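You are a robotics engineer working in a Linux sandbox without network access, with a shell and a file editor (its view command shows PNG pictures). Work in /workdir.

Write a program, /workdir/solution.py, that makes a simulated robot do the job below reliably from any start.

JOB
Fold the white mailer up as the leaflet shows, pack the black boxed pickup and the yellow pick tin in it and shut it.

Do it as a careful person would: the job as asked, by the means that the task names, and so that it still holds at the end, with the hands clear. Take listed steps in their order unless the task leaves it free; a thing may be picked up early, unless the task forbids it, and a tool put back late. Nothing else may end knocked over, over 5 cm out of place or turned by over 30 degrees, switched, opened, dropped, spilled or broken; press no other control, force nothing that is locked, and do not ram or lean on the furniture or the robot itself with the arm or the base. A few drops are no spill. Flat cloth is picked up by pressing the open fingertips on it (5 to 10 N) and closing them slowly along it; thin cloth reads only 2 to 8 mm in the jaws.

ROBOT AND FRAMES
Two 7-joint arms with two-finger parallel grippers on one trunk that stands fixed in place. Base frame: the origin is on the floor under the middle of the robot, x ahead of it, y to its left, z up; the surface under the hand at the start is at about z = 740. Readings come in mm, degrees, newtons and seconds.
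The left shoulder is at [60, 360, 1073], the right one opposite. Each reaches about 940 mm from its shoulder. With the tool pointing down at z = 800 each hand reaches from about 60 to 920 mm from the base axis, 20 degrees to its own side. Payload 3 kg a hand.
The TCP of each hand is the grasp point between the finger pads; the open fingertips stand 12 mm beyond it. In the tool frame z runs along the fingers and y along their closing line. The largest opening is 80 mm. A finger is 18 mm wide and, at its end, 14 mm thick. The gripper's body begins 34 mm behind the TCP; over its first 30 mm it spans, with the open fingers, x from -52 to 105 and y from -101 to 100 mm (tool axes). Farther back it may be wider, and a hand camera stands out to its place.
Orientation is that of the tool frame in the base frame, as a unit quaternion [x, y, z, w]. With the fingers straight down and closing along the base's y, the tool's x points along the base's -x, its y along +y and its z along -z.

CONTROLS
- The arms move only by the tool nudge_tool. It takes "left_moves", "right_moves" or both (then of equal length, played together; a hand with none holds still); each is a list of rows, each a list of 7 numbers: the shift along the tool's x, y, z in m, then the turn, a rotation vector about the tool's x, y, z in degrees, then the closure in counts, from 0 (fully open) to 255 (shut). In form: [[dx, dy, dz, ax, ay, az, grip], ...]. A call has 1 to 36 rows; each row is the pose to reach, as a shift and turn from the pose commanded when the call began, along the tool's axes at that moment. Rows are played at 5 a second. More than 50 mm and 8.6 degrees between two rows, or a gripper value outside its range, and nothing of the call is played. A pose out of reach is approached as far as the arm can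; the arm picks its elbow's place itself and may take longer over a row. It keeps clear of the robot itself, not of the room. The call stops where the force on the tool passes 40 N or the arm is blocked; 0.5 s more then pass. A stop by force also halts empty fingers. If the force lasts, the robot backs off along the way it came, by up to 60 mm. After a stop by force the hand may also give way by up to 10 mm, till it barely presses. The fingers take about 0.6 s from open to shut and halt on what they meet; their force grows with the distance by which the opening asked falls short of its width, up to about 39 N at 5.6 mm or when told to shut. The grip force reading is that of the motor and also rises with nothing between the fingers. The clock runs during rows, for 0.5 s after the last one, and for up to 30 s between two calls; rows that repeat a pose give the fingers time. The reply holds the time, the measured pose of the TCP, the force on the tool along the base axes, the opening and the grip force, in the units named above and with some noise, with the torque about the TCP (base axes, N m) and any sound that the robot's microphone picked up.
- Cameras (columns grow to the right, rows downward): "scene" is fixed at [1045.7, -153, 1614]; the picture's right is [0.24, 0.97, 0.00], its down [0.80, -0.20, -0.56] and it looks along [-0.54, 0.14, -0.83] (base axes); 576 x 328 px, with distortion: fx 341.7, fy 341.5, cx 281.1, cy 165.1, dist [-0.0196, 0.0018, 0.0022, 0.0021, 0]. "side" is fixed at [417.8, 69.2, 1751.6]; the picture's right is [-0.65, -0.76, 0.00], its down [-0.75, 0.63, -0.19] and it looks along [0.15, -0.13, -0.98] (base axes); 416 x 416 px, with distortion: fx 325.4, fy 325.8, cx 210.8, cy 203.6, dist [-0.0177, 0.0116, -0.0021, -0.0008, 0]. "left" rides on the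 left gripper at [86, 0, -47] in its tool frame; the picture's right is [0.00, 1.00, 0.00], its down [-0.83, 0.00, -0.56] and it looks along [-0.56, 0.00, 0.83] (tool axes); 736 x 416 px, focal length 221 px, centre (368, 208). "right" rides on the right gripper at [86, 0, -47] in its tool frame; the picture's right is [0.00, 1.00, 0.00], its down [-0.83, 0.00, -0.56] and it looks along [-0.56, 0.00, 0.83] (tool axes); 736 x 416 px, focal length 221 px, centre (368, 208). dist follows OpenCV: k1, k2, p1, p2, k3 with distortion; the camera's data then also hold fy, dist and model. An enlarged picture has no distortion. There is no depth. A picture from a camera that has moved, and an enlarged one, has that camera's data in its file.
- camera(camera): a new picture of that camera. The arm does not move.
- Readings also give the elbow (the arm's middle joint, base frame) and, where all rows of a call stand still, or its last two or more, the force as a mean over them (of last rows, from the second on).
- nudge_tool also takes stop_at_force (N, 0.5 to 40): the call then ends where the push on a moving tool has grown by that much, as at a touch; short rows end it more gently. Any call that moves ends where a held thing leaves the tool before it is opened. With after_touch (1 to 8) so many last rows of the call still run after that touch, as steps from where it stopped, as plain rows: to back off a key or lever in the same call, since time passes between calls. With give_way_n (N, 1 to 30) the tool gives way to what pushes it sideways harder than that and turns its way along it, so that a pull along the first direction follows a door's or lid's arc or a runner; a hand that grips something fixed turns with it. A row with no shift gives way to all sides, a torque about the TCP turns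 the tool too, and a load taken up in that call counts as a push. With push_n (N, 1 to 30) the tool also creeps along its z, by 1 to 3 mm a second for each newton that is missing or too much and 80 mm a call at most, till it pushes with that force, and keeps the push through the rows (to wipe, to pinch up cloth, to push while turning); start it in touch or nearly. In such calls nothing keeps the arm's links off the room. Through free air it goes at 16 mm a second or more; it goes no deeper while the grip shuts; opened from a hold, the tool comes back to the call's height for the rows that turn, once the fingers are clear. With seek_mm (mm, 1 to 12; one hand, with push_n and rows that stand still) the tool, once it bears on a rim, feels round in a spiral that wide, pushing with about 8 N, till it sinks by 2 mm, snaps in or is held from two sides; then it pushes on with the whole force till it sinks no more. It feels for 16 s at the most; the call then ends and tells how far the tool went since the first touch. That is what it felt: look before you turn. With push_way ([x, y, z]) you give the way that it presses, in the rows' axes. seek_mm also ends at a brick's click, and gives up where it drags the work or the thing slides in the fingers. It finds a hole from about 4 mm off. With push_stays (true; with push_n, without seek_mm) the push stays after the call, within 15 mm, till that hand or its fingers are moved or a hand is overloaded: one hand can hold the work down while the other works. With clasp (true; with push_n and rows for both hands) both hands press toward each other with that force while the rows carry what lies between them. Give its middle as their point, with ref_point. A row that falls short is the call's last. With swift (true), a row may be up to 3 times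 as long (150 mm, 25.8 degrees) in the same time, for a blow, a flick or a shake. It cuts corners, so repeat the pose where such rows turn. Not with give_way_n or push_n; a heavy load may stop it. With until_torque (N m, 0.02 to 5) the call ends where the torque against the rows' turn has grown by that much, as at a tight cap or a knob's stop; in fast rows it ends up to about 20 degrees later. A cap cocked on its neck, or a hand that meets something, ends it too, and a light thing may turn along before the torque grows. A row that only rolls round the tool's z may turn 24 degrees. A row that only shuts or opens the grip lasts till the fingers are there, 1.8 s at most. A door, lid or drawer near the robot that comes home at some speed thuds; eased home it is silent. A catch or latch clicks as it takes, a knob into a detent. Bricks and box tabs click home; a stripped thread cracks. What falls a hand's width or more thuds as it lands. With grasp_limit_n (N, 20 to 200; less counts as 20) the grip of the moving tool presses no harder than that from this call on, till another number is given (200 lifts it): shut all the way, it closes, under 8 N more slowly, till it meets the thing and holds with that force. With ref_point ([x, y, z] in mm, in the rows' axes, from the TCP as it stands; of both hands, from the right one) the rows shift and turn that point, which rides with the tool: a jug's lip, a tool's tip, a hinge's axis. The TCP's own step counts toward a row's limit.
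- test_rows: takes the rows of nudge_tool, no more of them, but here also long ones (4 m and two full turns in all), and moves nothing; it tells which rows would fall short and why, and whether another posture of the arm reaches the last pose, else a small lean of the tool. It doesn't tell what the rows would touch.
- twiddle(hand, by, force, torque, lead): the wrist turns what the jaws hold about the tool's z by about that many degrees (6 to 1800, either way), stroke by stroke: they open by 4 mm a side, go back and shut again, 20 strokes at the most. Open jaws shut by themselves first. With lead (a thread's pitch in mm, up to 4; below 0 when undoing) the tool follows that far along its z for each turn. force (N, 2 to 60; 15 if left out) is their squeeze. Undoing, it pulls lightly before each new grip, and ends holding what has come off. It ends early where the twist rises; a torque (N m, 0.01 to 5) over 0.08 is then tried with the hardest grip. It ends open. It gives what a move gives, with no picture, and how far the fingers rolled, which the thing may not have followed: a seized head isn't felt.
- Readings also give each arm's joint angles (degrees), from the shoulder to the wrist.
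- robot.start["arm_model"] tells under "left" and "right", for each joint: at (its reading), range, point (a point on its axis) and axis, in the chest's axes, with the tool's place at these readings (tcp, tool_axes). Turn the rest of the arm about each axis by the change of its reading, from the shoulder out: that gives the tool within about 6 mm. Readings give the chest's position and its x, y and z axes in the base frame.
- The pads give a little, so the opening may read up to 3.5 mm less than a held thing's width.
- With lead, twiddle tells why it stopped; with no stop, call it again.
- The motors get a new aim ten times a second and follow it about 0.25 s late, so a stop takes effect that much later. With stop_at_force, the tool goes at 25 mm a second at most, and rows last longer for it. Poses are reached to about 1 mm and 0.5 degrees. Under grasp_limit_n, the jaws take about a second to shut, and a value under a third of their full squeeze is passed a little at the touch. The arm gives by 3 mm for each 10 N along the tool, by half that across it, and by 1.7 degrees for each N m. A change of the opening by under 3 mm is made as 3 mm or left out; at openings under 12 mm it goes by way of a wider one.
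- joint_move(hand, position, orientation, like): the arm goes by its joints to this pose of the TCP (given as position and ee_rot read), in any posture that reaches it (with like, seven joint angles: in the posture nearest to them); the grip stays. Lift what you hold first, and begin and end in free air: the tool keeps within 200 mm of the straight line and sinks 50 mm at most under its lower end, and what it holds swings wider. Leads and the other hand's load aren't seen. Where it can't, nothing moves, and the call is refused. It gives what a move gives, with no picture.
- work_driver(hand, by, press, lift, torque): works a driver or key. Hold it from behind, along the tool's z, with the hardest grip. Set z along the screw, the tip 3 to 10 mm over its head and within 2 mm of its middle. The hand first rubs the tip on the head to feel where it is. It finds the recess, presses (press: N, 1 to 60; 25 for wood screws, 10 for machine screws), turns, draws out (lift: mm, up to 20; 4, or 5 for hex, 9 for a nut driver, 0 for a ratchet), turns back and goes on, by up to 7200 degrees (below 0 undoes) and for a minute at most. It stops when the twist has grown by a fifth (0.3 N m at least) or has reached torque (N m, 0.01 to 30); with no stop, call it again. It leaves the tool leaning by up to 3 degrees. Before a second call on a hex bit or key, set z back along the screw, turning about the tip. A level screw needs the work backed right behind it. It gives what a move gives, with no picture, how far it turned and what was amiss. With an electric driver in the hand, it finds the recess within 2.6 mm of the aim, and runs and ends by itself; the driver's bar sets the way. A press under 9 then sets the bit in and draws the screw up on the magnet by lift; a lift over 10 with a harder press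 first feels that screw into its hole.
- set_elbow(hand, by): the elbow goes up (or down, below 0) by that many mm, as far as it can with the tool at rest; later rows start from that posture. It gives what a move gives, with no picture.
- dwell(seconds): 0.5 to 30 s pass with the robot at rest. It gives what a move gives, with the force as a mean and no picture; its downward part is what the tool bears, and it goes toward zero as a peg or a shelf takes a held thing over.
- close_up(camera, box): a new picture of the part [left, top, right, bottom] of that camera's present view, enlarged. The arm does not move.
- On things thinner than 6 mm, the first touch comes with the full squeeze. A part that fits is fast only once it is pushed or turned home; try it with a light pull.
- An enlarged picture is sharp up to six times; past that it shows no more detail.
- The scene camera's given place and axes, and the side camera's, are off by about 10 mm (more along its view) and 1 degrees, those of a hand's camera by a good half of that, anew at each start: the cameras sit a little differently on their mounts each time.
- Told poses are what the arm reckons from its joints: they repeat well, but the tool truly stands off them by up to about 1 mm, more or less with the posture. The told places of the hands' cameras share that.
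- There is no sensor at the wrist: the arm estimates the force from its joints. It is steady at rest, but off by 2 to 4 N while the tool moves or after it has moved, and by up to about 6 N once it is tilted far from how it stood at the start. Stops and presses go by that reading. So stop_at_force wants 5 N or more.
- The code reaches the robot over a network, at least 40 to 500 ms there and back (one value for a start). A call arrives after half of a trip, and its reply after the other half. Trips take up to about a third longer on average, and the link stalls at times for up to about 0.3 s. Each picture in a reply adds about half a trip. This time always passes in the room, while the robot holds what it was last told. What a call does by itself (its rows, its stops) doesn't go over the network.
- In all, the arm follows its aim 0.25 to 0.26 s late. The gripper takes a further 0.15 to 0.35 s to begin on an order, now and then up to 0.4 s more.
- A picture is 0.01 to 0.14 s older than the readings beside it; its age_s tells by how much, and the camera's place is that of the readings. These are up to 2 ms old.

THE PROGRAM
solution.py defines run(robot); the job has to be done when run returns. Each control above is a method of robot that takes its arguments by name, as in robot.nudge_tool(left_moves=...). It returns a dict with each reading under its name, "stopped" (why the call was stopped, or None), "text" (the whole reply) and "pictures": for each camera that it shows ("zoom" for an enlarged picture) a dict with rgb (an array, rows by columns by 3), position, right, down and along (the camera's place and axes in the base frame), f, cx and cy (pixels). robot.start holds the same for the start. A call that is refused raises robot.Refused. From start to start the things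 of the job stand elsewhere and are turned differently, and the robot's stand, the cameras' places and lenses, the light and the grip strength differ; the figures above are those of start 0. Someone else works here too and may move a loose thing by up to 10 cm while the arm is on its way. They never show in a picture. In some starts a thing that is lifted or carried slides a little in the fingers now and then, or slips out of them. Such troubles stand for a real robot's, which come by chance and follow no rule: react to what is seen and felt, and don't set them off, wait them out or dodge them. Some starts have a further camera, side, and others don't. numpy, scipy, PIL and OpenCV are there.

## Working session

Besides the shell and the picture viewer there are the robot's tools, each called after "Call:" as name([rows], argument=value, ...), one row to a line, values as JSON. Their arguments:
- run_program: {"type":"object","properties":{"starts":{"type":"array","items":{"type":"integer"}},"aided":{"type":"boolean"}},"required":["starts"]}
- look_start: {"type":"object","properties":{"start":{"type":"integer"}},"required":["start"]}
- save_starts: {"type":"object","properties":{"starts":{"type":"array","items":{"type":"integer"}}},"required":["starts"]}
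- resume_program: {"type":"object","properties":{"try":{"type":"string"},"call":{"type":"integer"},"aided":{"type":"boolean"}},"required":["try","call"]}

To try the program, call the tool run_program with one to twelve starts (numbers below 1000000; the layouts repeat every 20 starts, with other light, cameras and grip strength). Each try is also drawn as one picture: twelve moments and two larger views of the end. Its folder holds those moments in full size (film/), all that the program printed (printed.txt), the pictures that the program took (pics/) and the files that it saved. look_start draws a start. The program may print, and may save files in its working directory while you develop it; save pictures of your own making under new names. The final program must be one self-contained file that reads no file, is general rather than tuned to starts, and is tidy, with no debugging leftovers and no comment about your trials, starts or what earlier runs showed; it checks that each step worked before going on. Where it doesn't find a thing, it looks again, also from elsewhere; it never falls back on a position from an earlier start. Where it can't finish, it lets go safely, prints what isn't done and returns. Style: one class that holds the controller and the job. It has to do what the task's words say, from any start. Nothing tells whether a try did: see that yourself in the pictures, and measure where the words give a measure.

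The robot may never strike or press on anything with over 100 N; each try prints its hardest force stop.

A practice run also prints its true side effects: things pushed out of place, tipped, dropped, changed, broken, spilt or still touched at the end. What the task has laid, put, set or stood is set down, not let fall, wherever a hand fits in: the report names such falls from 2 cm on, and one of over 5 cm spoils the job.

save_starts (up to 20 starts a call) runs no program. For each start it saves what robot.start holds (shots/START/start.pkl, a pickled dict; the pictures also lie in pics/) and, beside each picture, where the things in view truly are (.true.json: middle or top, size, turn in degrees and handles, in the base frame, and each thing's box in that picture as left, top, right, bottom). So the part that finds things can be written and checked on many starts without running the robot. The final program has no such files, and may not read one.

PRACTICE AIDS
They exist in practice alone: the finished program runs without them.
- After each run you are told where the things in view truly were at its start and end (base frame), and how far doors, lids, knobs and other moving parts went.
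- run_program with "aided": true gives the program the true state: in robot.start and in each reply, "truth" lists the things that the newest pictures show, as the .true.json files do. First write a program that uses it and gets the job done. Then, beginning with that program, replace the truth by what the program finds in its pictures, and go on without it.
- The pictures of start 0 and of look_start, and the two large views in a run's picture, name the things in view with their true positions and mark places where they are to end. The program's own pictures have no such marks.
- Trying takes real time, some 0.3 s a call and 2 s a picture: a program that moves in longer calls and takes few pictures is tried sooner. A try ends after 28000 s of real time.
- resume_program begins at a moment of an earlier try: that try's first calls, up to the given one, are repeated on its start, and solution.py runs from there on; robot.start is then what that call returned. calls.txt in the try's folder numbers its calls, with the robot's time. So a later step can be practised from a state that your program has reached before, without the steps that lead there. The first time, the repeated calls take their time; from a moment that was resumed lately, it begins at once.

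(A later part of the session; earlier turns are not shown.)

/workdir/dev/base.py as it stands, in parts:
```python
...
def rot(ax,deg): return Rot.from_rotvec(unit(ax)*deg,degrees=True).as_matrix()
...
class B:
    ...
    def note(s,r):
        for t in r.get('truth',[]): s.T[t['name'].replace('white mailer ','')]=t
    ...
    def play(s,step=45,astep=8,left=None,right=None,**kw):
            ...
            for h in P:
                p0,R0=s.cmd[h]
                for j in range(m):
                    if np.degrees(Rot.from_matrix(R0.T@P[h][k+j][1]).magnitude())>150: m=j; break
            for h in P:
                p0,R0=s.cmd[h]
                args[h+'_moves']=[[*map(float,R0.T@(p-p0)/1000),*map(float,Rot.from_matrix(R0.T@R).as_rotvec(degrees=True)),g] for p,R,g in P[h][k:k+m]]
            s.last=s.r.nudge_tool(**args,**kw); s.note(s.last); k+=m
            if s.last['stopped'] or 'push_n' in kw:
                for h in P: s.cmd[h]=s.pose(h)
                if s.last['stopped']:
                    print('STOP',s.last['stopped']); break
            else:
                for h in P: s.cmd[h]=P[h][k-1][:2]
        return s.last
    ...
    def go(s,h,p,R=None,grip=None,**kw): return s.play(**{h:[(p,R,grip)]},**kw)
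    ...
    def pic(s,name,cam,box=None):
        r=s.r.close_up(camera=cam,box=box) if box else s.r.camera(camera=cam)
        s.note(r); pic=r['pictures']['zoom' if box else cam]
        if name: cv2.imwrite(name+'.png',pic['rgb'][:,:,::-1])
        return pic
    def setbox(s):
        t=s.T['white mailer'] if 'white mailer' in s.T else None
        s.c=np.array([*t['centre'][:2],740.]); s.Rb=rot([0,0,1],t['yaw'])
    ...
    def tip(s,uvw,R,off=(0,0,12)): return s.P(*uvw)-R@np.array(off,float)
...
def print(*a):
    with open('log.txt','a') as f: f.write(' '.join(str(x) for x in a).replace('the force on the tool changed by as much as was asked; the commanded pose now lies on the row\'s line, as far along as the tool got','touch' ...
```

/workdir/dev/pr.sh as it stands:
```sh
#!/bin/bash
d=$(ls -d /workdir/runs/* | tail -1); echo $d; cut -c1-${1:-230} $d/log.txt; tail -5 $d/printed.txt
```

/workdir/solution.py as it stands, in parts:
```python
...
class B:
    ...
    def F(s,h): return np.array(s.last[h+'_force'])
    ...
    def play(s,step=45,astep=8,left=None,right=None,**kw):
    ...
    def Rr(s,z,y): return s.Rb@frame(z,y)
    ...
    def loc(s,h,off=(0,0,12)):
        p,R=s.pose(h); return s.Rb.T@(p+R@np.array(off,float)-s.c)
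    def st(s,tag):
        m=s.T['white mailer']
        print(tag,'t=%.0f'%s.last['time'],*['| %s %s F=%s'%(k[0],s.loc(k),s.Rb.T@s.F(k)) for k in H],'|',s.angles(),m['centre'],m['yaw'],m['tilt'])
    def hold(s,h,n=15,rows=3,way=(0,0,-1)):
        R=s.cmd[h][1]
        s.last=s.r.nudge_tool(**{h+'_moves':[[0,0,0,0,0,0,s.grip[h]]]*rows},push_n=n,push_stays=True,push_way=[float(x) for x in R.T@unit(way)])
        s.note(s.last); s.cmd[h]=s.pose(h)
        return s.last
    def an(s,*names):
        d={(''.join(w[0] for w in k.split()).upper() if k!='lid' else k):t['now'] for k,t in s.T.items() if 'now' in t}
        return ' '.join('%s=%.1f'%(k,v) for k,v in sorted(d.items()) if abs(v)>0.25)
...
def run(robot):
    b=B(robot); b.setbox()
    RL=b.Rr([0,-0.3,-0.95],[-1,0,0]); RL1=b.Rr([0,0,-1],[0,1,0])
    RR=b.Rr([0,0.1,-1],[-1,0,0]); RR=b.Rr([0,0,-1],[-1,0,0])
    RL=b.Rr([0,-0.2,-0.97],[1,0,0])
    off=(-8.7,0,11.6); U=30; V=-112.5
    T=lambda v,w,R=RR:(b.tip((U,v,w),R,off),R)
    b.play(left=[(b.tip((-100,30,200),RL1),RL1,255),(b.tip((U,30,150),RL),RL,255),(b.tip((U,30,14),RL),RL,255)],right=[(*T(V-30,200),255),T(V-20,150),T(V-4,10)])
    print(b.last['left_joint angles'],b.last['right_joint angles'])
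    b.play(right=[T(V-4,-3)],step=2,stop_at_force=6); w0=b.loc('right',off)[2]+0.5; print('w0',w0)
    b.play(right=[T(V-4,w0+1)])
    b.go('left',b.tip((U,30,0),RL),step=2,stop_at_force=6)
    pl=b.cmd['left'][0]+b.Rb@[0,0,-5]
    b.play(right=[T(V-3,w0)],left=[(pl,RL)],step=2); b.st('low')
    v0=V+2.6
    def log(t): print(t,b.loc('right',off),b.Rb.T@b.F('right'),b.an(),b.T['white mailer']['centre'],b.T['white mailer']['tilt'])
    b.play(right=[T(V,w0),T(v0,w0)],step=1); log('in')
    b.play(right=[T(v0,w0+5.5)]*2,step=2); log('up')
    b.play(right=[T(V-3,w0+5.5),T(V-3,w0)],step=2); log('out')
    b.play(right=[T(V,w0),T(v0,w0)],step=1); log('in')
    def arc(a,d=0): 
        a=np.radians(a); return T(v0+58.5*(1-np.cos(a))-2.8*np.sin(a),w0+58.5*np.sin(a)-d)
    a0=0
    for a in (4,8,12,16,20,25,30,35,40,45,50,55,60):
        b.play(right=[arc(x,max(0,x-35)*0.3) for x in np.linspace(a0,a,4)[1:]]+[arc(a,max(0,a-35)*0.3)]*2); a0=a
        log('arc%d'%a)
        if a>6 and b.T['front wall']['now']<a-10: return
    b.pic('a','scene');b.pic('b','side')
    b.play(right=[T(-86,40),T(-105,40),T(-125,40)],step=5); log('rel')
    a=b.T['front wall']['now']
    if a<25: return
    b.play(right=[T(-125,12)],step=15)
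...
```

```bash
cd /workdir; sh dev/pr.sh
```

```text
/workdir/runs/020_start1
[154.4, -50.1, -124.6, 129.1, -53.9, 44.0, -106.3] [45.4, 26.7, 12.6, 139.8, -22.0, 15.3, 74.1]
STOP stopped in row 7 (right hand): touch
w0 1.1999999999999318
STOP stopped in row 7 (left hand): touch
low t=14 | l [30.1 30.6  4.9] F=[-5.5 -2.  15.1] | r [  31.  -124.3    0.2] F=[ 1.2  0.7 -0.6] |  [405.0, 94.0, 741.0] -86.0 0
in [  30.9 -112.     0.7] [ 0.2 -4.5  0.4]  [406.0, 93.0, 741.0] 0
up [  30.5 -109.9    6. ] [ 0.1  1.3 -0.4] FW=1.2 [406.0, 93.0, 741.0] 0
out [  31.  -115.     0.7] [ 0.9  0.6 -0.2] FW=1.2 [406.0, 93.0, 741.0] 0
in [  30.7 -111.9    0.8] [ 2.3 -5.   1.2] FW=0.9 [406.0, 93.0, 741.0] 0
arc4 [  30.6 -111.8    3.9] [ 1.4 -2.8 -0.7] FW=2.8 [406.0, 93.0, 741.0] 0
arc8 [  30.6 -109.8    8.8] [ 1.   1.6 -0.7] FW=1.2 [406.0, 93.0, 741.0] 0
arc12 [  31.1 -109.2   13. ] [ 1.8  1.4 -0.5] FW=1.2 [406.0, 93.0, 741.0] 0
```

```bash
cd /workdir; python3 - <<'EOF'
s=open('solution.py').read()
s=s.replace("v0=V+2.6","v0=V+7.5").replace("b.play(right=[T(V,w0),T(v0,w0)],step=1); log('in')\n    b.play(right=[T(v0,w0+5.5)]*2,step=2)","b.play(right=[T(V,w0),T(v0-2,w0)],step=1); log('in')\n    b.play(right=[T(v0-2,w0+4.5)]*2,step=2)").replace("T(V-3,w0+5.5)","T(V-3,w0+4.5)").replace("for a in (4,8,12,","for a in (3,5,7,9,12,")
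open('solution.py','w').write(s)
EOF
```

```text
(no output)
```

Call:
run_program(starts=[1], aided=true)

```text
start 1: the program ran to its end; ended at 32 s after 15 calls; force stops 0; side effects: mailer is still touched; picture: runs/021_start1/film.png
truly, at the start (base frame, mm): white mailer middle [405.0, 94.0, 741.0], turned -86.0 degrees; black boxed pickup middle [483.0, 349.0, 749.0], turned -71.0 degrees; white mailer inside top [409.0, 94.0, 743.0], turned -86.0 degrees; yellow pick tin middle [458.0, -303.0, 748.0], turned -120.0 degrees; white mailer right back ear middle [494.0, -9.0, 741.0], turned to 0.0 degrees (shut 90.0, open 0.0); white mailer left inner wall middle [393.0, 276.0, 741.0], turned to 0.0 degrees (shut 90.0, open 0.0); white mailer right lid wing middle [577.0, 6.0, 741.0], turned to 0.0 degrees (shut 90.0, open 0.0); white mailer left back ear middle [480.0, 207.0, 741.0], turned to 0.0 degrees (shut 90.0, open 0.0); white mailer right inner wall middle [417.0, -89.0, 741.0], turned to 0.0 degrees (shut 90.0, open 0.0); white mailer left wall top middle [395.0, 244.0, 741.0], turned to 0.0 degrees (shut 90.0, open 0.0); white mailer right wall top middle [415.0, -57.0, 741.0], turned to 0.0 degrees (shut 90.0, open 0.0); white mailer left outer wall middle [397.0, 211.0, 741.0], turned to -0.0 degrees (shut 90.0, open 0.0); white mailer right outer wall middle [413.0, -24.0, 741.0], turned to -0.0 degrees (shut 90.0, open 0.0); white mailer left lid wing middle [564.0, 203.0, 741.0], turned to 0.0 degrees (shut 90.0, open 0.0); white mailer back wall middle [488.0, 99.0, 741.0], turned to -0.0 degrees (shut 90.0, open 0.0); white mailer left front ear middle [316.0, 196.0, 741.0], turned to -0.0 degrees (shut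 90.0, open 0.0)
truly, at the end (base frame, mm): white mailer middle [410.0, 93.0, 741.0], turned -86.0 degrees; black boxed pickup middle [483.0, 349.0, 749.0], turned -71.0 degrees; white mailer inside top [414.0, 94.0, 743.0], turned -86.0 degrees; yellow pick tin middle [458.0, -303.0, 748.0], turned -120.0 degrees; white mailer front wall middle [327.0, 88.0, 742.0], turned to 0.7 degrees (shut 90.0, open 0.0); white mailer back wall middle [493.0, 99.0, 742.0], turned to 0.0 degrees (shut 90.0, open 0.0); white mailer right front ear middle [335.0, -21.0, 742.0], turned to 0.0 degrees (shut 90.0, open 0.0); white mailer right outer wall middle [418.0, -24.0, 742.0], turned to 0.0 degrees (shut 90.0, open 0.0); white mailer right back ear middle [499.0, -9.0, 742.0], turned to 0.0 degrees (shut 90.0, open 0.0); white mailer right wall top middle [420.0, -57.0, 742.0], turned to -0.0 degrees (shut 90.0, open 0.0); white mailer lid middle [575.0, 105.0, 742.0], turned to -0.0 degrees (shut 90.0, open 0.0); white mailer left front ear middle [320.0, 196.0, 742.0], turned to 0.0 degrees (shut 90.0, open 0.0); white mailer left back ear middle [484.0, 208.0, 742.0], turned to 0.0 degrees (shut 90.0, open 0.0); white mailer left outer wall middle [401.0, 211.0, 742.0], turned to 0.0 degrees (shut 90.0, open 0.0); white mailer right lid wing middle [582.0, 7.0, 742.0], turned to 0.0 degrees (shut 90.0, open 0.0); white mailer right inner wall middle [422.0, -89.0, 742.0], turned to -0.0 degrees (shut 90.0, open 0.0)
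truly, parts that move: white mailer right back ear turns from 90 (shut) to 0 (open) degrees: 0 at the start, 0 to 0 on the way, 0 at the end; white mailer left inner wall turns from 90 (shut) to 0 (open) degrees: 0 at the start, 0 to 0 on the way, 0 at the end; white mailer right lid wing turns from 90 (shut) to 0 (open) degrees: 0 at the start, 0 to 0 on the way, 0 at the end; white mailer left back ear turns from 90 (shut) to 0 (open) degrees: 0 at the start, 0 to 0 on the way, 0 at the end; white mailer right inner wall turns from 90 (shut) to 0 (open) degrees: 0 at the start, 0 to 0 on the way, -0 at the end; white mailer left wall top turns from 90 (shut) to 0 (open) degrees: 0 at the start, 0 to 0 on the way, 0 at the end; white mailer right wall top turns from 90 (shut) to 0 (open) degrees: 0 at the start, 0 to 0 on the way, -0 at the end; white mailer left outer wall turns from 90 (shut) to 0 (open) degrees: -0 at the start, -0 to -0 on the way, 0 at the end
```

```bash
cd /workdir; sh dev/pr.sh
```

```text
/workdir/runs/021_start1
[154.5, -50.1, -124.6, 129.1, -53.8, 44.0, -106.5] [45.5, 26.7, 12.6, 139.7, -22.2, 15.2, 74.2]
STOP stopped in row 7 (right hand): touch
w0 1.0174192650919167
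STOP stopped in row 6 (left hand): touch
low t=14 | l [29.8 30.7  5. ] F=[-5.9 -2.8 15.8] | r [  30.  -123.8    0.1] F=[ 2.6  0.8 -0.3] |  [405.0, 94.0, 741.0] -86.0 0
in [  29.5 -110.5    0.8] [ 2.5 -8.1  2.2]  [408.0, 93.0, 741.0] 0
up [  30.1 -109.6    3.7] [ 1.6 -5.7 -2. ] FW=3.1 [408.0, 93.0, 742.0] 0
out [  29.8 -115.2    0.5] [ 2.2 -1.1  2. ] FW=1.3 [408.0, 93.0, 741.0] 0
in [  29.7 -109.7    0.6] [  3.3 -11.3   2.9] FW=1.2 [408.0, 93.0, 741.0] 0
arc3 [  30.  -108.2    2.5] [ 3.3 -6.3 -1. ] FW=3.0 [410.0, 93.0, 742.0] 0
arc5 [  29.9 -108.     4.1] [ 1.7 -5.5 -1. ] FW=3.6 [410.0, 93.0, 742.0] 0
arc7 [  30.  -107.9    6.7] [ 2.  -5.9 -0.7] FW=4.7 [410.0, 93.0, 742.0] 0
arc9 [  30.2 -104.6    9.9] [ 1.   0.7 -0.5] FW=0.7 [410.0, 93.0, 741.0] 0
arc12 [  29.8 -104.    12.5] [ 2.2  1.3 -0.7] FW=0.7 [410.0, 93.0, 741.0] 0
```

```bash
cd /workdir; python3 - <<'EOF'
s=open('solution.py').read()
s=s.replace("RL=b.Rr([0,-0.2,-0.97],[1,0,0])","RL=b.Rr([0,0,-1],[1,0,0])").replace("(U,30,","(U,45,")
s=s.replace("    pl=b.cmd['left'][0]+b.Rb@[0,0,-5]\n    b.play(right=[T(V-3,w0)],left=[(pl,RL)],step=2); b.st('low')","    b.hold('left',20)\n    b.play(right=[T(V-3,w0)],step=2); b.st('low')")
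s=s.replace("b.an(),b.T['white mailer']['centre']","b.an(),'| L',b.loc('left'),b.Rb.T@b.F('left'),b.T['white mailer']['centre']")
s=s.replace("v0=V+7.5","v0=V+9").replace("v0-2","v0-5")
open('solution.py','w').write(s)
EOF
```

```text
(no output)
```

Call:
run_program(starts=[1], aided=true)

```text
start 1: the program ran to its end; ended at 32 s after 16 calls; force stops 0; side effects: mailer is still touched; picture: runs/022_start1/film.png
truly, at the start (base frame, mm): white mailer middle [405.0, 94.0, 741.0], turned -86.0 degrees; black boxed pickup middle [483.0, 349.0, 749.0], turned -71.0 degrees; white mailer inside top [409.0, 94.0, 743.0], turned -86.0 degrees; yellow pick tin middle [458.0, -303.0, 748.0], turned -120.0 degrees; white mailer right back ear middle [494.0, -9.0, 741.0], turned to 0.0 degrees (shut 90.0, open 0.0); white mailer left inner wall middle [393.0, 276.0, 741.0], turned to 0.0 degrees (shut 90.0, open 0.0); white mailer right lid wing middle [577.0, 6.0, 741.0], turned to 0.0 degrees (shut 90.0, open 0.0); white mailer left back ear middle [480.0, 207.0, 741.0], turned to 0.0 degrees (shut 90.0, open 0.0); white mailer right inner wall middle [417.0, -89.0, 741.0], turned to 0.0 degrees (shut 90.0, open 0.0); white mailer left wall top middle [395.0, 244.0, 741.0], turned to 0.0 degrees (shut 90.0, open 0.0); white mailer right wall top middle [415.0, -57.0, 741.0], turned to 0.0 degrees (shut 90.0, open 0.0); white mailer left outer wall middle [397.0, 211.0, 741.0], turned to -0.0 degrees (shut 90.0, open 0.0); white mailer right outer wall middle [413.0, -24.0, 741.0], turned to -0.0 degrees (shut 90.0, open 0.0); white mailer left lid wing middle [564.0, 203.0, 741.0], turned to 0.0 degrees (shut 90.0, open 0.0);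 white mailer back wall middle [488.0, 99.0, 741.0], turned to -0.0 degrees (shut 90.0, open 0.0); white mailer left front ear middle [316.0, 196.0, 741.0], turned to -0.0 degrees (shut 90.0, open 0.0)
truly, at the end (base frame, mm): white mailer middle [409.0, 93.0, 741.0], turned -86.0 degrees; black boxed pickup middle [483.0, 349.0, 749.0], turned -71.0 degrees; white mailer inside top [413.0, 93.0, 743.0], turned -86.0 degrees; yellow pick tin middle [458.0, -303.0, 748.0], turned -120.0 degrees; white mailer front wall middle [326.0, 87.0, 742.0], turned to 0.3 degrees (shut 90.0, open 0.0); white mailer back wall middle [492.0, 99.0, 742.0], turned to 0.0 degrees (shut 90.0, open 0.0); white mailer right back ear middle [498.0, -10.0, 742.0], turned to 0.0 degrees (shut 90.0, open 0.0); white mailer right front ear middle [334.0, -21.0, 742.0], turned to 0.0 degrees (shut 90.0, open 0.0); white mailer right outer wall middle [417.0, -25.0, 742.0], turned to 0.0 degrees (shut 90.0, open 0.0); white mailer lid middle [574.0, 104.0, 742.0], turned to -0.0 degrees (shut 90.0, open 0.0); white mailer right wall top middle [419.0, -57.0, 742.0], turned to -0.0 degrees (shut 90.0, open 0.0); white mailer right lid wing middle [581.0, 6.0, 742.0], turned to 0.0 degrees (shut 90.0, open 0.0); white mailer left back ear middle [483.0, 207.0, 742.0], turned to 0.0 degrees (shut 90.0, open 0.0); white mailer left front ear middle [319.0, 196.0, 742.0], turned to 0.0 degrees (shut 90.0, open 0.0); white mailer left outer wall middle [401.0, 211.0, 742.0], turned to 0.0 degrees (shut 90.0, open 0.0); white mailer right inner wall middle [421.0, -90.0, 742.0], turned to -0.0 degrees (shut 90.0, open 0.0)
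truly, parts that move: white mailer right back ear turns from 90 (shut) to 0 (open) degrees: 0 at the start, 0 to 0 on the way, 0 at the end; white mailer left inner wall turns from 90 (shut) to 0 (open) degrees: 0 at the start, 0 to 0 on the way, 0 at the end; white mailer right lid wing turns from 90 (shut) to 0 (open) degrees: 0 at the start, 0 to 0 on the way, 0 at the end; white mailer left back ear turns from 90 (shut) to 0 (open) degrees: 0 at the start, 0 to 0 on the way, 0 at the end; white mailer right inner wall turns from 90 (shut) to 0 (open) degrees: 0 at the start, 0 to 0 on the way, -0 at the end; white mailer left wall top turns from 90 (shut) to 0 (open) degrees: 0 at the start, 0 to 0 on the way, 0 at the end; white mailer right wall top turns from 90 (shut) to 0 (open) degrees: 0 at the start, 0 to 0 on the way, -0 at the end; white mailer left outer wall turns from 90 (shut) to 0 (open) degrees: -0 at the start, -0 to -0 on the way, 0 at the end
```

```bash
cd /workdir; sh dev/pr.sh
```

```text
/workdir/runs/022_start1
[154.6, -48.5, -125.1, 131.1, -70.6, 40.6, -92.8] [45.4, 26.6, 12.6, 139.8, -22.2, 15.2, 74.3]
STOP stopped in row 7 (right hand): touch
w0 1.1174192650919395
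STOP stopped in row 7 (left hand): touch
low t=16 | l [29.3 45.5  3.4] F=[-6.4 -3.5 20.6] | r [  30.  -124.6    0.7] F=[ 2.1 -0.3  1.2] |  [405.0, 94.0, 741.0] -86.0 0
in [  30.2 -112.1    0.5] [ 2.  -6.4  2.7]  | L [29.8 46.4  3.4] [-4.1  0.6 18.4] [406.0, 93.0, 742.0] 0
up [  30.2 -112.     4.6] [ 2.1 -4.8  0.4] FW=3.6 | L [29.8 46.4  3.4] [-4.1  0.6 18.4] [406.0, 93.0, 742.0] 0
out [  29.7 -115.9    1.5] [2.3 0.7 0.3] FW=1.2 | L [29.8 46.5  3.4] [-3.9  0.7 18.4] [406.0, 93.0, 741.0] 0
in [  29.7 -109.6    0.5] [  3.7 -12.5   4. ] FW=0.3 | L [29.7 47.8  3.5] [-4.6  4.6 19.3] [408.0, 93.0, 741.0] 0
arc3 [  29.8 -109.5    2.2] [  2.4 -12.6   0. ] FW=2.0 | L [29.7 47.9  3.5] [-4.8  4.8 19.4] [409.0, 93.0, 741.0] 0
arc5 [  29.9 -109.2    4.6] [  3.1 -10.5  -0.2] FW=4.3 | L [29.8 47.9  3.5] [-4.8  5.  19.4] [409.0, 93.0, 742.0] 0
arc7 [  30.1 -109.1    6.9] [  2.3 -10.2   0.5] FW=6.3 | L [29.8 48.   3.5] [-4.7  4.9 19.3] [409.0, 93.0, 742.0] 0
arc9 [  29.9 -103.7   10.6] [ 2.4 -0.2  0.7] FW=0.3 | L [29.8 48.   3.5] [-4.7  4.4 19.7] [409.0, 93.0, 741.0] 0
arc12 [  29.8 -103.3   12.9] [ 2.4 -0.3  0.6] FW=0.3 | L [29.8 48.   3.5] [-4.7  4.5 19.8] [409.0, 93.0, 741.0] 0
```

```bash
cd /workdir; cat dev/base.py > solution.py; cat >> solution.py <<'EOF'
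def run(robot):
    b=B(robot); b.setbox()
    RL1=b.Rr([0,0,-1],[0,1,0])
    R0=b.Rr([0,0,-1],[-1,0,0])     # tool x = -v
    RL=b.Rr([0,0,-1],[1,0,0])
    off=(-8.7,0,11.6); U=35; V=-112.5
    ev=b.Rb[:,1]; ez=b.Rb[:,2]; eu=b.Rb[:,0]
    def T(v,w,yaw=0,roll=0,lean=0):
        R=rot(eu,lean)@rot(ez,yaw)@rot(ev,roll)@R0
        return (b.tip((U,v,w),R,off),R)
    b.play(left=[(b.tip((-100,30,200),RL1),RL1,110),(b.tip((U,45,150),RL),RL,110),(b.tip((U,45,14),RL),RL,110)],right=[(*T(V-30,200),255),T(V-20,150),T(V-4,10)])
    b.play(right=[T(V-4,-3)],step=2,stop_at_force=6); w0=b.loc('right',off)[2]+0.5; print('w0',w0)
    b.play(right=[T(V-4,w0+1)])
    b.go('left',b.tip((U,45,0),RL),step=2,stop_at_force=6)
    b.hold('left',20)
    b.play(right=[T(V-4,w0,6)],step=2); b.st('low')
    def log(t): print(t,b.loc('right',off),b.Rb.T@b.F('right'),b.an(),'| L',b.loc('left'),b.Rb.T@b.F('left'),b.T['white mailer']['centre'])
    v0=V+5.5
    # yaw>0: corner at +u leads; roll<0 lifts +u corner
    b.play(right=[T(V-1.4,w0,6),T(v0-1.4,w0,6)],step=1); log('in')
    b.play(right=[T(v0-1.4,w0+2.6,6,-11)]*2,astep=3); log('roll')
    b.play(right=[T(v0,w0+2.6,0,-11),T(v0-1.4,w0+2.6,-6,-11),T(v0-1.4,w0+2.6,-6,-11)],astep=3); log('switch')
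    b.play(right=[T(v0-1.4,w0+3,-6,0)]*2,astep=3); log('unroll')
    def arc(a,d=0): 
        r=np.radians(a); return T(v0+58.5*(1-np.cos(r))-1.4*np.sin(r),w0-5+58.5*np.sin(r)-d,0,0,min(20,(a-8)*1.5))
    a0=8
    for a in (10,12,16,20,25,30,35,40,45,50,55,60):
        b.play(right=[arc(x,max(0,x-35)*0.3) for x in np.linspace(a0,a,4)[1:]]+[arc(a,max(0,a-35)*0.3)]*2); a0=a
        log('arc%d'%a)
        if a>6 and b.T['front wall']['now']<a-10: return
    b.pic('a','scene');b.pic('b','side')
    b.play(right=[T(-86,36,lean=20),T(-105,30,lean=20),T(-125,25,lean=20)],step=5); log('rel')
    a=b.T['front wall']['now']
    if a<25: return
    b.play(right=[T(-125,12)],step=15)
    for v in (-100,-90): b.play(right=[T(v,12)],step=5); log('push')
    b.play(right=[T(-85,25),T(-80,35)],step=5); log('push')
    for v in(-70,-56,-45,-35,-25):
        b.play(right=[T(v,35)]*3,step=4); log('push')
        b.play(right=[T(v-35,35)],step=8); log('rel')
    b.last=robot.dwell(seconds=20); b.note(b.last); log('wait')
EOF
```

```text
(no output)
```

Call:
run_program(starts=[1], aided=true)

```text
start 1: the program ran to its end; ended at 25 s after 13 calls; force stops 1, the hardest at 40 N; side effects: mailer is still touched; picture: runs/023_start1/film.png
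truly, at the start (base frame, mm): white mailer middle [405.0, 94.0, 741.0], turned -86.0 degrees; black boxed pickup middle [483.0, 349.0, 749.0], turned -71.0 degrees; white mailer inside top [409.0, 94.0, 743.0], turned -86.0 degrees; yellow pick tin middle [458.0, -303.0, 748.0], turned -120.0 degrees; white mailer right back ear middle [494.0, -9.0, 741.0], turned to 0.0 degrees (shut 90.0, open 0.0); white mailer left inner wall middle [393.0, 276.0, 741.0], turned to 0.0 degrees (shut 90.0, open 0.0); white mailer right lid wing middle [577.0, 6.0, 741.0], turned to 0.0 degrees (shut 90.0, open 0.0); white mailer left back ear middle [480.0, 207.0, 741.0], turned to 0.0 degrees (shut 90.0, open 0.0); white mailer right inner wall middle [417.0, -89.0, 741.0], turned to 0.0 degrees (shut 90.0, open 0.0); white mailer left wall top middle [395.0, 244.0, 741.0], turned to 0.0 degrees (shut 90.0, open 0.0); white mailer right wall top middle [415.0, -57.0, 741.0], turned to 0.0 degrees (shut 90.0, open 0.0); white mailer left outer wall middle [397.0, 211.0, 741.0], turned to -0.0 degrees (shut 90.0, open 0.0); white mailer right outer wall middle [413.0, -24.0, 741.0], turned to -0.0 degrees (shut 90.0, open 0.0); white mailer left lid wing middle [564.0, 203.0, 741.0], turned to 0.0 degrees (shut 90.0, open 0.0); white mailer back wall middle [488.0, 99.0, 741.0], turned to -0.0 degrees (shut 90.0, open 0.0); white mailer left front ear middle [316.0, 196.0, 741.0], turned to -0.0 degrees (shut 90.0, open 0.0)
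truly, at the end (base frame, mm): white mailer middle [409.0, 93.0, 741.0], turned -86.0 degrees; black boxed pickup middle [483.0, 349.0, 749.0], turned -71.0 degrees; white mailer inside top [413.0, 93.0, 743.0], turned -86.0 degrees; yellow pick tin middle [458.0, -303.0, 748.0], turned -120.0 degrees; white mailer front wall middle [326.0, 86.0, 742.0], turned to 0.0 degrees (shut 90.0, open 0.0); white mailer back wall middle [493.0, 99.0, 741.0], turned to -0.0 degrees (shut 90.0, open 0.0); white mailer right front ear middle [335.0, -22.0, 742.0], turned to 0.0 degrees (shut 90.0, open 0.0); white mailer right back ear middle [499.0, -10.0, 742.0], turned to 0.0 degrees (shut 90.0, open 0.0); white mailer right outer wall middle [418.0, -25.0, 742.0], turned to 0.0 degrees (shut 90.0, open 0.0); white mailer right wall top middle [420.0, -58.0, 742.0], turned to -0.0 degrees (shut 90.0, open 0.0); white mailer lid middle [574.0, 105.0, 742.0], turned to 0.0 degrees (shut 90.0, open 0.0); white mailer right lid wing middle [582.0, 7.0, 742.0], turned to 0.0 degrees (shut 90.0, open 0.0); white mailer left back ear middle [483.0, 207.0, 742.0], turned to 0.0 degrees (shut 90.0, open 0.0); white mailer left front ear middle [319.0, 195.0, 742.0], turned to 0.0 degrees (shut 90.0, open 0.0); white mailer right inner wall middle [423.0, -90.0, 742.0], turned to -0.0 degrees (shut 90.0, open 0.0); white mailer left outer wall middle [400.0, 210.0, 742.0], turned to 0.0 degrees (shut 90.0, open 0.0)
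truly, parts that move: white mailer right back ear turns from 90 (shut) to 0 (open) degrees: 0 at the start, 0 to 0 on the way, 0 at the end; white mailer left inner wall turns from 90 (shut) to 0 (open) degrees: 0 at the start, 0 to 0 on the way, 0 at the end; white mailer right lid wing turns from 90 (shut) to 0 (open) degrees: 0 at the start, 0 to 0 on the way, 0 at the end; white mailer left back ear turns from 90 (shut) to 0 (open) degrees: 0 at the start, 0 to 0 on the way, 0 at the end; white mailer right inner wall turns from 90 (shut) to 0 (open) degrees: 0 at the start, 0 to 0 on the way, -0 at the end; white mailer left wall top turns from 90 (shut) to 0 (open) degrees: 0 at the start, 0 to 0 on the way, 0 at the end; white mailer right wall top turns from 90 (shut) to 0 (open) degrees: 0 at the start, 0 to 0 on the way, -0 at the end; white mailer left outer wall turns from 90 (shut) to 0 (open) degrees: -0 at the start, -0 to -0 on the way, 0 at the end
```

```bash
cd /workdir; sh dev/pr.sh
```

```text
/workdir/runs/023_start1
STOP stopped in row 7 (right hand): touch
w0 1.1994137468262807
STOP stopped in row 7 (left hand): touch
low t=16 | l [34.5 45.   3.3] F=[-6.3 -4.8 19.4] | r [  34.8 -126.2    0.4] F=[ 0.6 -0.3  0.1] |  [405.0, 93.0, 741.0] -86.0 0
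STOP stopped in row 9 (left hand): the force on the tool passed its limit at 40 N (the readings are from after the stop); the commanded pose is now the measured one
in [  34.6 -112.4    0.8] [ 0.7 -0.  -0.3]  | L [35.2 45.7  3.4] [-0.8 -1.4  0.7] [407.0, 93.0, 742.0]
roll [  35.3 -109.6    2.9] [1.4 0.3 0. ]  | L [35.1 45.7  3.4] [-0.9 -1.1 -0.5] [409.0, 93.0, 742.0]
switch [  35.3 -109.6    3. ] [1.4 0.3 0. ]  | L [35.1 45.8  3.4] [-0.8 -1.  -0.6] [409.0, 93.0, 742.0]
unroll [  35.4 -109.2    4.6] [2.3 1.6 0.2]  | L [35.2 45.8  3.4] [ 0.2 -0.1  0.1] [409.0, 93.0, 742.0]
arc10 [  34.8 -107.5    5.8] [ 0.9  0.3 -0.4]  | L [35.2 45.8  3.4] [ 0.3 -0.2  0.2] [409.0, 93.0, 742.0]
arc12 [  34.5 -106.8    7.8] [ 2.  -0.  -0.5]  | L [35.2 45.8  3.4] [ 0.1 -0.2  0.4] [409.0, 93.0, 741.0]
```

```bash
cd /workdir; sed -i "s/b.hold('left',20)/b.hold('left',15,way=b.Rb@[0,-0.25,-0.97])/; s/v0=V+5.5/v0=V+4.5/" solution.py
```

```text
(no output)
```

Call:
run_program(starts=[1], aided=true)

```text
start 1: the program ran to its end; ended at 31 s after 16 calls; force stops 1, the hardest at 40 N; side effects: mailer is still touched; picture: runs/024_start1/film.png
truly, at the start (base frame, mm): white mailer middle [405.0, 94.0, 741.0], turned -86.0 degrees; black boxed pickup middle [483.0, 349.0, 749.0], turned -71.0 degrees; white mailer inside top [409.0, 94.0, 743.0], turned -86.0 degrees; yellow pick tin middle [458.0, -303.0, 748.0], turned -120.0 degrees; white mailer right back ear middle [494.0, -9.0, 741.0], turned to 0.0 degrees (shut 90.0, open 0.0); white mailer left inner wall middle [393.0, 276.0, 741.0], turned to 0.0 degrees (shut 90.0, open 0.0); white mailer right lid wing middle [577.0, 6.0, 741.0], turned to 0.0 degrees (shut 90.0, open 0.0); white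 mailer left back ear middle [480.0, 207.0, 741.0], turned to 0.0 degrees (shut 90.0, open 0.0); white mailer right inner wall middle [417.0, -89.0, 741.0], turned to 0.0 degrees (shut 90.0, open 0.0); white mailer left wall top middle [395.0, 244.0, 741.0], turned to 0.0 degrees (shut 90.0, open 0.0); white mailer right wall top middle [415.0, -57.0, 741.0], turned to 0.0 degrees (shut 90.0, open 0.0); white mailer left outer wall middle [397.0, 211.0, 741.0], turned to -0.0 degrees (shut 90.0, open 0.0); white mailer right outer wall middle [413.0, -24.0, 741.0], turned to -0.0 degrees (shut 90.0, open 0.0); white mailer left lid wing middle [564.0, 203.0, 741.0], turned to 0.0 degrees (shut 90.0, open 0.0); white mailer back wall middle [488.0, 99.0, 741.0], turned to -0.0 degrees (shut 90.0, open 0.0); white mailer left front ear middle [316.0, 196.0, 741.0], turned to -0.0 degrees (shut 90.0, open 0.0)
truly, at the end (base frame, mm): white mailer middle [408.0, 94.0, 742.0], turned -86.0 degrees; black boxed pickup middle [483.0, 349.0, 749.0], turned -71.0 degrees; white mailer inside top [412.0, 94.0, 743.0], turned -86.0 degrees; yellow pick tin middle [458.0, -303.0, 748.0], turned -120.0 degrees; white mailer back wall middle [492.0, 99.0, 741.0], turned to -0.0 degrees (shut 90.0, open 0.0); white mailer front wall middle [325.0, 88.0, 742.0], turned to 0.4 degrees (shut 90.0, open 0.0); white mailer right back ear middle [498.0, -9.0, 742.0], turned to 0.0 degrees (shut 90.0, open 0.0); white mailer right front ear middle [334.0, -21.0, 742.0], turned to -0.0 degrees (shut 90.0, open 0.0); white mailer right outer wall middle [417.0, -24.0, 742.0], turned to 0.0 degrees (shut 90.0, open 0.0); white mailer right wall top middle [419.0, -57.0, 742.0], turned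 to -0.0 degrees (shut 90.0, open 0.0); white mailer lid middle [574.0, 105.0, 742.0], turned to 0.0 degrees (shut 90.0, open 0.0); white mailer right lid wing middle [581.0, 7.0, 742.0], turned to 0.0 degrees (shut 90.0, open 0.0); white mailer left back ear middle [483.0, 208.0, 742.0], turned to 0.0 degrees (shut 90.0, open 0.0); white mailer left front ear middle [319.0, 196.0, 742.0], turned to -0.0 degrees (shut 90.0, open 0.0); white mailer right inner wall middle [421.0, -89.0, 742.0], turned to -0.0 degrees (shut 90.0, open 0.0); white mailer left outer wall middle [400.0, 211.0, 742.0], turned to 0.0 degrees (shut 90.0, open 0.0)
truly, parts that move: white mailer right back ear turns from 90 (shut) to 0 (open) degrees: 0 at the start, 0 to 0 on the way, 0 at the end; white mailer left inner wall turns from 90 (shut) to 0 (open) degrees: 0 at the start, 0 to 0 on the way, 0 at the end; white mailer right lid wing turns from 90 (shut) to 0 (open) degrees: 0 at the start, 0 to 0 on the way, 0 at the end; white mailer left back ear turns from 90 (shut) to 0 (open) degrees: 0 at the start, 0 to 0 on the way, 0 at the end; white mailer right inner wall turns from 90 (shut) to 0 (open) degrees: 0 at the start, 0 to 0 on the way, -0 at the end; white mailer left wall top turns from 90 (shut) to 0 (open) degrees: 0 at the start, 0 to 0 on the way, 0 at the end; white mailer right wall top turns from 90 (shut) to 0 (open) degrees: 0 at the start, 0 to 0 on the way, -0 at the end; white mailer left outer wall turns from 90 (shut) to 0 (open) degrees: -0 at the start, -0 to -0 on the way, 0 at the end
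```

```bash
cd /workdir; sh dev/pr.sh
```

```text
/workdir/runs/024_start1
STOP stopped in row 7 (right hand): touch
w0 1.1994137468262807
STOP stopped in row 7 (left hand): touch
low t=16 | l [34.4 44.9  3.4] F=[-2.8  0.4 15.6] | r [  35.  -125.8    0.5] F=[ 0.4 -0.   0.1] |  [405.0, 93.0, 741.0] -86.0 0
in [  34.1 -113.4    0.7] [ 0.4 -9.4  2.5]  | L [34.5 45.1  3.4] [-2.   1.4 14.7] [405.0, 93.0, 741.0]
roll [  34.8 -112.7    3. ] [ 3.4 -6.4  0.9] FW=4.2 | L [35.1 45.7  3.4] [-1.6  1.2 14.2] [406.0, 93.0, 742.0]
switch [  34.8 -112.7    3. ] [ 3.4 -6.3  0.9] FW=4.2 | L [35.1 45.7  3.4] [-1.8  1.  14.3] [406.0, 93.0, 742.0]
unroll [  34.4 -112.4    3. ] [ 0.3 -6.9 -1.2] FW=1.6 | L [35.1 45.8  3.4] [-1.8  1.2 14.3] [406.0, 93.0, 741.0]
arc10 [  34.7 -110.5    4.7] [ 1.5 -5.7 -1.1] FW=3.3 | L [34.9 46.3  3.4] [-3.5  3.3 15.2] [409.0, 94.0, 741.0]
arc12 [  34.4 -110.2    6.6] [ 3.1 -4.7 -1.3] FW=5.1 | L [34.9 46.3  3.4] [-3.4  3.3 15.2] [409.0, 94.0, 742.0]
arc16 [  34.2 -109.4   10.7] [ 4.8 -7.8 -1.6] FW=8.4 | L [34.9 46.3  3.4] [-3.6  3.7 15.4] [409.0, 94.0, 742.0]
arc20 [  34.1 -108.9   14.6] [ 3.9 -7.7 -1.4] BW=0.5 FW=11.1 | L [34.7 46.4  3.4] [-3.5  3.8 15.4] [409.0, 94.0, 742.0]
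STOP stopped in row 2 (left hand): the force on the tool passed its limit at 40 N (the readings are from after the stop); the commanded pose is now the measured one
arc25 [  33.9 -108.7   15.2] [ 1.2 -0.4 -0.2] FW=0.4 | L [34.6 43.9  3.6] [-0.2 -1.9  0.3] [408.0, 94.0, 741.0]
```

```bash
cd /workdir; cut -c1-420 runs/024_start1/calls.txt | sed -n 6,12p
```

```text
6 14.7 s nudge_tool
7 15.5 s nudge_tool
8 17.8 s nudge_tool
9 20.7 s nudge_tool
10 21.5 s nudge_tool
11 23.2 s nudge_tool
12 24.8 s nudge_tool
```

```bash
cd /workdir; sed -i "s/log('switch')/log('switch'); print(b.last['text']); print(b.last['right_ee_rot'],Rot.from_matrix(b.cmd['right'][1]).as_quat().tolist()); return/; s/log('roll')/log('roll'); print(b.last['text'])/" solution.py; grep -n "switch" solution.py
```

```text
116:    b.play(right=[T(v0,w0+2.6,0,-11),T(v0-1.4,w0+2.6,-6,-11),T(v0-1.4,w0+2.6,-6,-11)],astep=3); log('switch'); print(b.last['text']); print(b.last['right_ee_rot'],Rot.from_matrix(b.cmd['right'][1]).as_quat().tolist()); return
```

Call:
run_program(starts=[1], aided=true)

```text
start 1: the program ran to its end; ended at 20 s after 10 calls; force stops 1, the hardest at 40 N; side effects: mailer is still touched; picture: runs/025_start1/film.png
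truly, at the start (base frame, mm): white mailer middle [405.0, 94.0, 741.0], turned -86.0 degrees; black boxed pickup middle [483.0, 349.0, 749.0], turned -71.0 degrees; white mailer inside top [409.0, 94.0, 743.0], turned -86.0 degrees; yellow pick tin middle [458.0, -303.0, 748.0], turned -120.0 degrees; white mailer right back ear middle [494.0, -9.0, 741.0], turned to 0.0 degrees (shut 90.0, open 0.0); white mailer left inner wall middle [393.0, 276.0, 741.0], turned to 0.0 degrees (shut 90.0, open 0.0); white mailer right lid wing middle [577.0, 6.0, 741.0], turned to 0.0 degrees (shut 90.0, open 0.0); white mailer left back ear middle [480.0, 207.0, 741.0], turned to 0.0 degrees (shut 90.0, open 0.0); white mailer right inner wall middle [417.0, -89.0, 741.0], turned to 0.0 degrees (shut 90.0, open 0.0); white mailer left wall top middle [395.0, 244.0, 741.0], turned to 0.0 degrees (shut 90.0, open 0.0); white mailer right wall top middle [415.0, -57.0, 741.0], turned to 0.0 degrees (shut 90.0, open 0.0); white mailer left outer wall middle [397.0, 211.0, 741.0], turned to -0.0 degrees (shut 90.0, open 0.0); white mailer right outer wall middle [413.0, -24.0, 741.0], turned to -0.0 degrees (shut 90.0, open 0.0); white mailer left lid wing middle [564.0, 203.0, 741.0], turned to 0.0 degrees (shut 90.0, open 0.0); white mailer back wall middle [488.0, 99.0, 741.0], turned to -0.0 degrees (shut 90.0, open 0.0); white mailer left front ear middle [316.0, 196.0, 741.0], turned to -0.0 degrees (shut 90.0, open 0.0)
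truly, at the end (base frame, mm): white mailer middle [408.0, 94.0, 741.0], turned -86.0 degrees; black boxed pickup middle [483.0, 349.0, 749.0], turned -71.0 degrees; white mailer inside top [412.0, 94.0, 743.0], turned -86.0 degrees; yellow pick tin middle [458.0, -303.0, 748.0], turned -120.0 degrees; white mailer front wall middle [325.0, 88.0, 742.0], turned to 0.0 degrees (shut 90.0, open 0.0); white mailer back wall middle [491.0, 100.0, 741.0], turned to -0.0 degrees (shut 90.0, open 0.0); white mailer right back ear middle [498.0, -9.0, 742.0], turned to 0.0 degrees (shut 90.0, open 0.0); white mailer right front ear middle [334.0, -21.0, 742.0], turned to 0.0 degrees (shut 90.0, open 0.0); white mailer right outer wall middle [417.0, -24.0, 742.0], turned to 0.0 degrees (shut 90.0, open 0.0); white mailer right wall top middle [419.0, -57.0, 742.0], turned to -0.0 degrees (shut 90.0, open 0.0); white mailer lid middle [573.0, 106.0, 742.0], turned to 0.0 degrees (shut 90.0, open 0.0); white mailer right lid wing middle [581.0, 8.0, 742.0], turned to 0.0 degrees (shut 90.0, open 0.0); white mailer left front ear middle [318.0, 196.0, 742.0], turned to 0.0 degrees (shut 90.0, open 0.0); white mailer left back ear middle [482.0, 208.0, 742.0], turned to 0.0 degrees (shut 90.0, open 0.0); white mailer right inner wall middle [422.0, -89.0, 742.0], turned to -0.0 degrees (shut 90.0, open 0.0); white mailer left outer wall middle [399.0, 211.0, 742.0], turned to 0.0 degrees (shut 90.0, open 0.0)
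truly, parts that move: white mailer right back ear turns from 90 (shut) to 0 (open) degrees: 0 at the start, 0 to 0 on the way, 0 at the end; white mailer left inner wall turns from 90 (shut) to 0 (open) degrees: 0 at the start, 0 to 0 on the way, 0 at the end; white mailer right lid wing turns from 90 (shut) to 0 (open) degrees: 0 at the start, 0 to 0 on the way, 0 at the end; white mailer left back ear turns from 90 (shut) to 0 (open) degrees: 0 at the start, 0 to 0 on the way, 0 at the end; white mailer right inner wall turns from 90 (shut) to 0 (open) degrees: 0 at the start, 0 to 0 on the way, -0 at the end; white mailer left wall top turns from 90 (shut) to 0 (open) degrees: 0 at the start, 0 to 0 on the way, 0 at the end; white mailer right wall top turns from 90 (shut) to 0 (open) degrees: 0 at the start, 0 to 0 on the way, -0 at the end; white mailer left outer wall turns from 90 (shut) to 0 (open) degrees: -0 at the start, -0 to -0 on the way, 0 at the end
```

```bash
cd /workdir; sh dev/pr.sh 900 | grep -v "^white\|^truth" | head -70; cat $(ls -d runs/* | tail -1)/calls.txt
```

```text
/workdir/runs/025_start1
STOP stopped in row 7 (right hand): touch
w0 1.0832413059383725
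STOP stopped in row 7 (left hand): touch
low t=15 | l [35.6 44.9  3.4] F=[-4.1 -0.6 16.1] | r [  35.8 -125.3    1.1] F=[0.6 0.6 0. ] |  [405.0, 94.0, 741.0] -86.0 0
STOP stopped in row 8 (left hand): the force on the tool passed its limit at 40 N (the readings are from after the stop); the commanded pose is now the measured one
in [  34.8 -112.7    1.3] [0.8 0.8 0.1]  | L [35.5 45.3  3.6] [-0.7 -0.6  0.8] [407.0, 94.0, 741.0]
roll [  35.2 -110.2    4.1] [1.5 0.6 0. ]  | L [35.4 45.3  3.6] [-0.3 -0.2  0.3] [408.0, 94.0, 742.0]
time: 19.4
left_position: [452.6, 61.8, 755.6]
left_ee_rot: [0.999, 0.033, 0.002, 0.0]
left_force: [-0.2, 0.3, 0.3]
left_ft_torque: [0.24, 0.18, 0.09]
left_width: 46.0
left_grip_force: 0.2
left_joint angles: [152.9, -54.3, -122.8, 129.3, -76.1, 44.7, -90.5]
left_elbow: [342.9, 427.0, 1220.9]
right_position: [288.5, 51.8, 755.5]
right_ee_rot: [-0.09, 0.991, -0.095, 0.01]
right_force: [0.7, -1.5, 0.0]
right_ft_torque: [0.05, 0.01, 0.0]
right_width: 0.0
right_grip_force: 28.6
right_joint angles: [50.4, 28.4, 9.8, 133.6, -25.1, 28.9, 72.1]
right_elbow: [191.1, -179.8, 1312.1]
right joints allow a turn about the tool's z of: [50.0, -30.0]
chest position: [0.1, 0.0, 1073.0]
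chest axes: [[1.0, 0.0, 0.0], [0.0, 1.0, 0.0], [0.0, 0.0, 1.0]]
stops so far: 1, the hardest at 40 N
switch [  35.2 -110.3    4.2] [ 1.4  0.6 -0.1]  | L [35.4 45.3  3.6] [-0.3 -0.3  0.4] [408.0, 94.0, 741.0]
time: 20.3
left_position: [452.6, 61.8, 755.6]
left_ee_rot: [0.999, 0.033, 0.002, 0.0]
left_force: [-0.3, 0.3, 0.4]
left_ft_torque: [0.23, 0.2, 0.09]
left_width: 46.0
left_grip_force: 0.1
left_joint angles: [152.9, -54.3, -122.8, 129.3, -76.1, 44.7, -90.5]
left_elbow: [342.9, 427.0, 1220.9]
right_position: [288.5, 51.8, 755.6]
right_ee_rot: [-0.09, 0.991, -0.094, 0.009]
right_force: [0.7, -1.4, -0.1]
right_ft_torque: [0.03, 0.02, -0.03]
right_width: 0.0
right_grip_force: 28.4
right_joint angles: [50.4, 28.4, 9.8, 133.7, -25.1, 28.8, 72.1]
right_elbow: [191.1, -179.8, 1312.1]
right hand out of reach, approached as far as the arm can: row 1 (row 1: the arm would meet the other arm; short by 1.0 mm and 3.0 degrees)
right joints allow a turn about the tool's z of: [50.0, -40.0]
chest position: [0.1, 0.0, 1073.0]
chest axes: [[1.0, 0.0, 0.0], [0.0, 1.0, 0.0], [0.0, 0.0, 1.0]]
stops so far: 1, the hardest at 40 N
[-0.09, 0.991, -0.094, 0.009] [0.01737205902003089, 0.9952445947048577, -0.09583115474787583, -0.001672739028270241]
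1 5.8 s nudge_tool
2 8.1 s nudge_tool
3 10.2 s nudge_tool
4 11.1 s nudge_tool
5 13.3 s nudge_tool
6 14.6 s nudge_tool
7 15.4 s nudge_tool
8 17.8 s nudge_tool
9 19.4 s nudge_tool
10 20.3 s nudge_tool
```

```bash
cd /workdir; python3 - <<'EOF'
s=open('dev/base.py').read()
s=s.replace("            if s.last['stopped'] or 'push_n' in kw:","            short=[l for l in s.last['text'].split('\\n') if 'out of reach' in l]\n            if short: print('SHORT',*short)\n            if s.last['stopped'] or 'push_n' in kw or short:")
s=s.replace("                if s.last['stopped']:\n                    print('STOP',s.last['stopped']); break","                if s.last['stopped']: print('STOP',s.last['stopped'])\n                if s.last['stopped'] or short: break")
open('dev/base.py','w').write(s)
EOF
cat dev/base.py > solution.py; cat >> solution.py <<'EOF'
def run(robot):
    b=B(robot); b.setbox()
    RL=b.Rr([0,0,-1],[0,1,0])
    R0=b.Rr([0,0,-1],[0,-1,0])
    off=(-8.7,0,11.6); V=0; U=210.7
    ev=b.Rb[:,1]; ez=b.Rb[:,2]; eu=b.Rb[:,0]
    def T(u,w,yaw=0,lean=0):
        R=rot(ev,lean)@rot(ez,yaw)@R0
        return (b.tip((u,V,w),R,off),R)
    b.play(left=[(b.tip((-40,V,150),RL),RL,110),(b.tip((-40,V,14),RL),RL,110)],right=[(*T(U+6,150),255),T(U+4,10)])
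    b.play(right=[T(U+4,-3)],step=2,stop_at_force=6); w0=b.loc('right',off)[2]+0.6; print('w0',w0)
    b.play(right=[T(U+5,w0+1)])
    b.go('left',b.tip((-40,V,0),RL),step=2,stop_at_force=6)
    b.hold('left',20,way=b.Rb@[0.2,0,-0.97])
    L=120
    for yaw in (8,8,0,-8,0,8):
        u0=U-3.0+13.5*np.sin(np.radians(abs(yaw)))
        b.play(right=[T(U+6,b.loc('right',off)[2],yaw),T(U+6,w0+8,yaw),T(U-10,w0+8,yaw),T(U-10,w0+2.5,yaw),T(U-10,w0+8,yaw),T(U+6,w0+8,yaw),T(U+5,w0,yaw)],step=5)
        b.play(right=[T(u0+3,w0,yaw),T(u0,w0,yaw)],step=1); b.st('in yaw %d'%yaw)
        for w in (4,6,8,10,15,22):
            u=u0-(L-np.sqrt(L*L-w*w))
            b.play(right=[T(u,w0+w,yaw)]*2,step=2)
            a=[np.radians(b.T['right '+k]['now']) for k in('outer wall','wall top','inner wall')]
            e=59.3*np.sin(a[0])+7*np.sin(a[0]+a[1])+56.4*np.sin(sum(a))
            print(w,b.loc('right',off),b.Rb.T@b.F('right'),b.an(),'edge %.1f'%e)
            if w>4 and e<w-4: break
EOF
```

```text
(no output)
```

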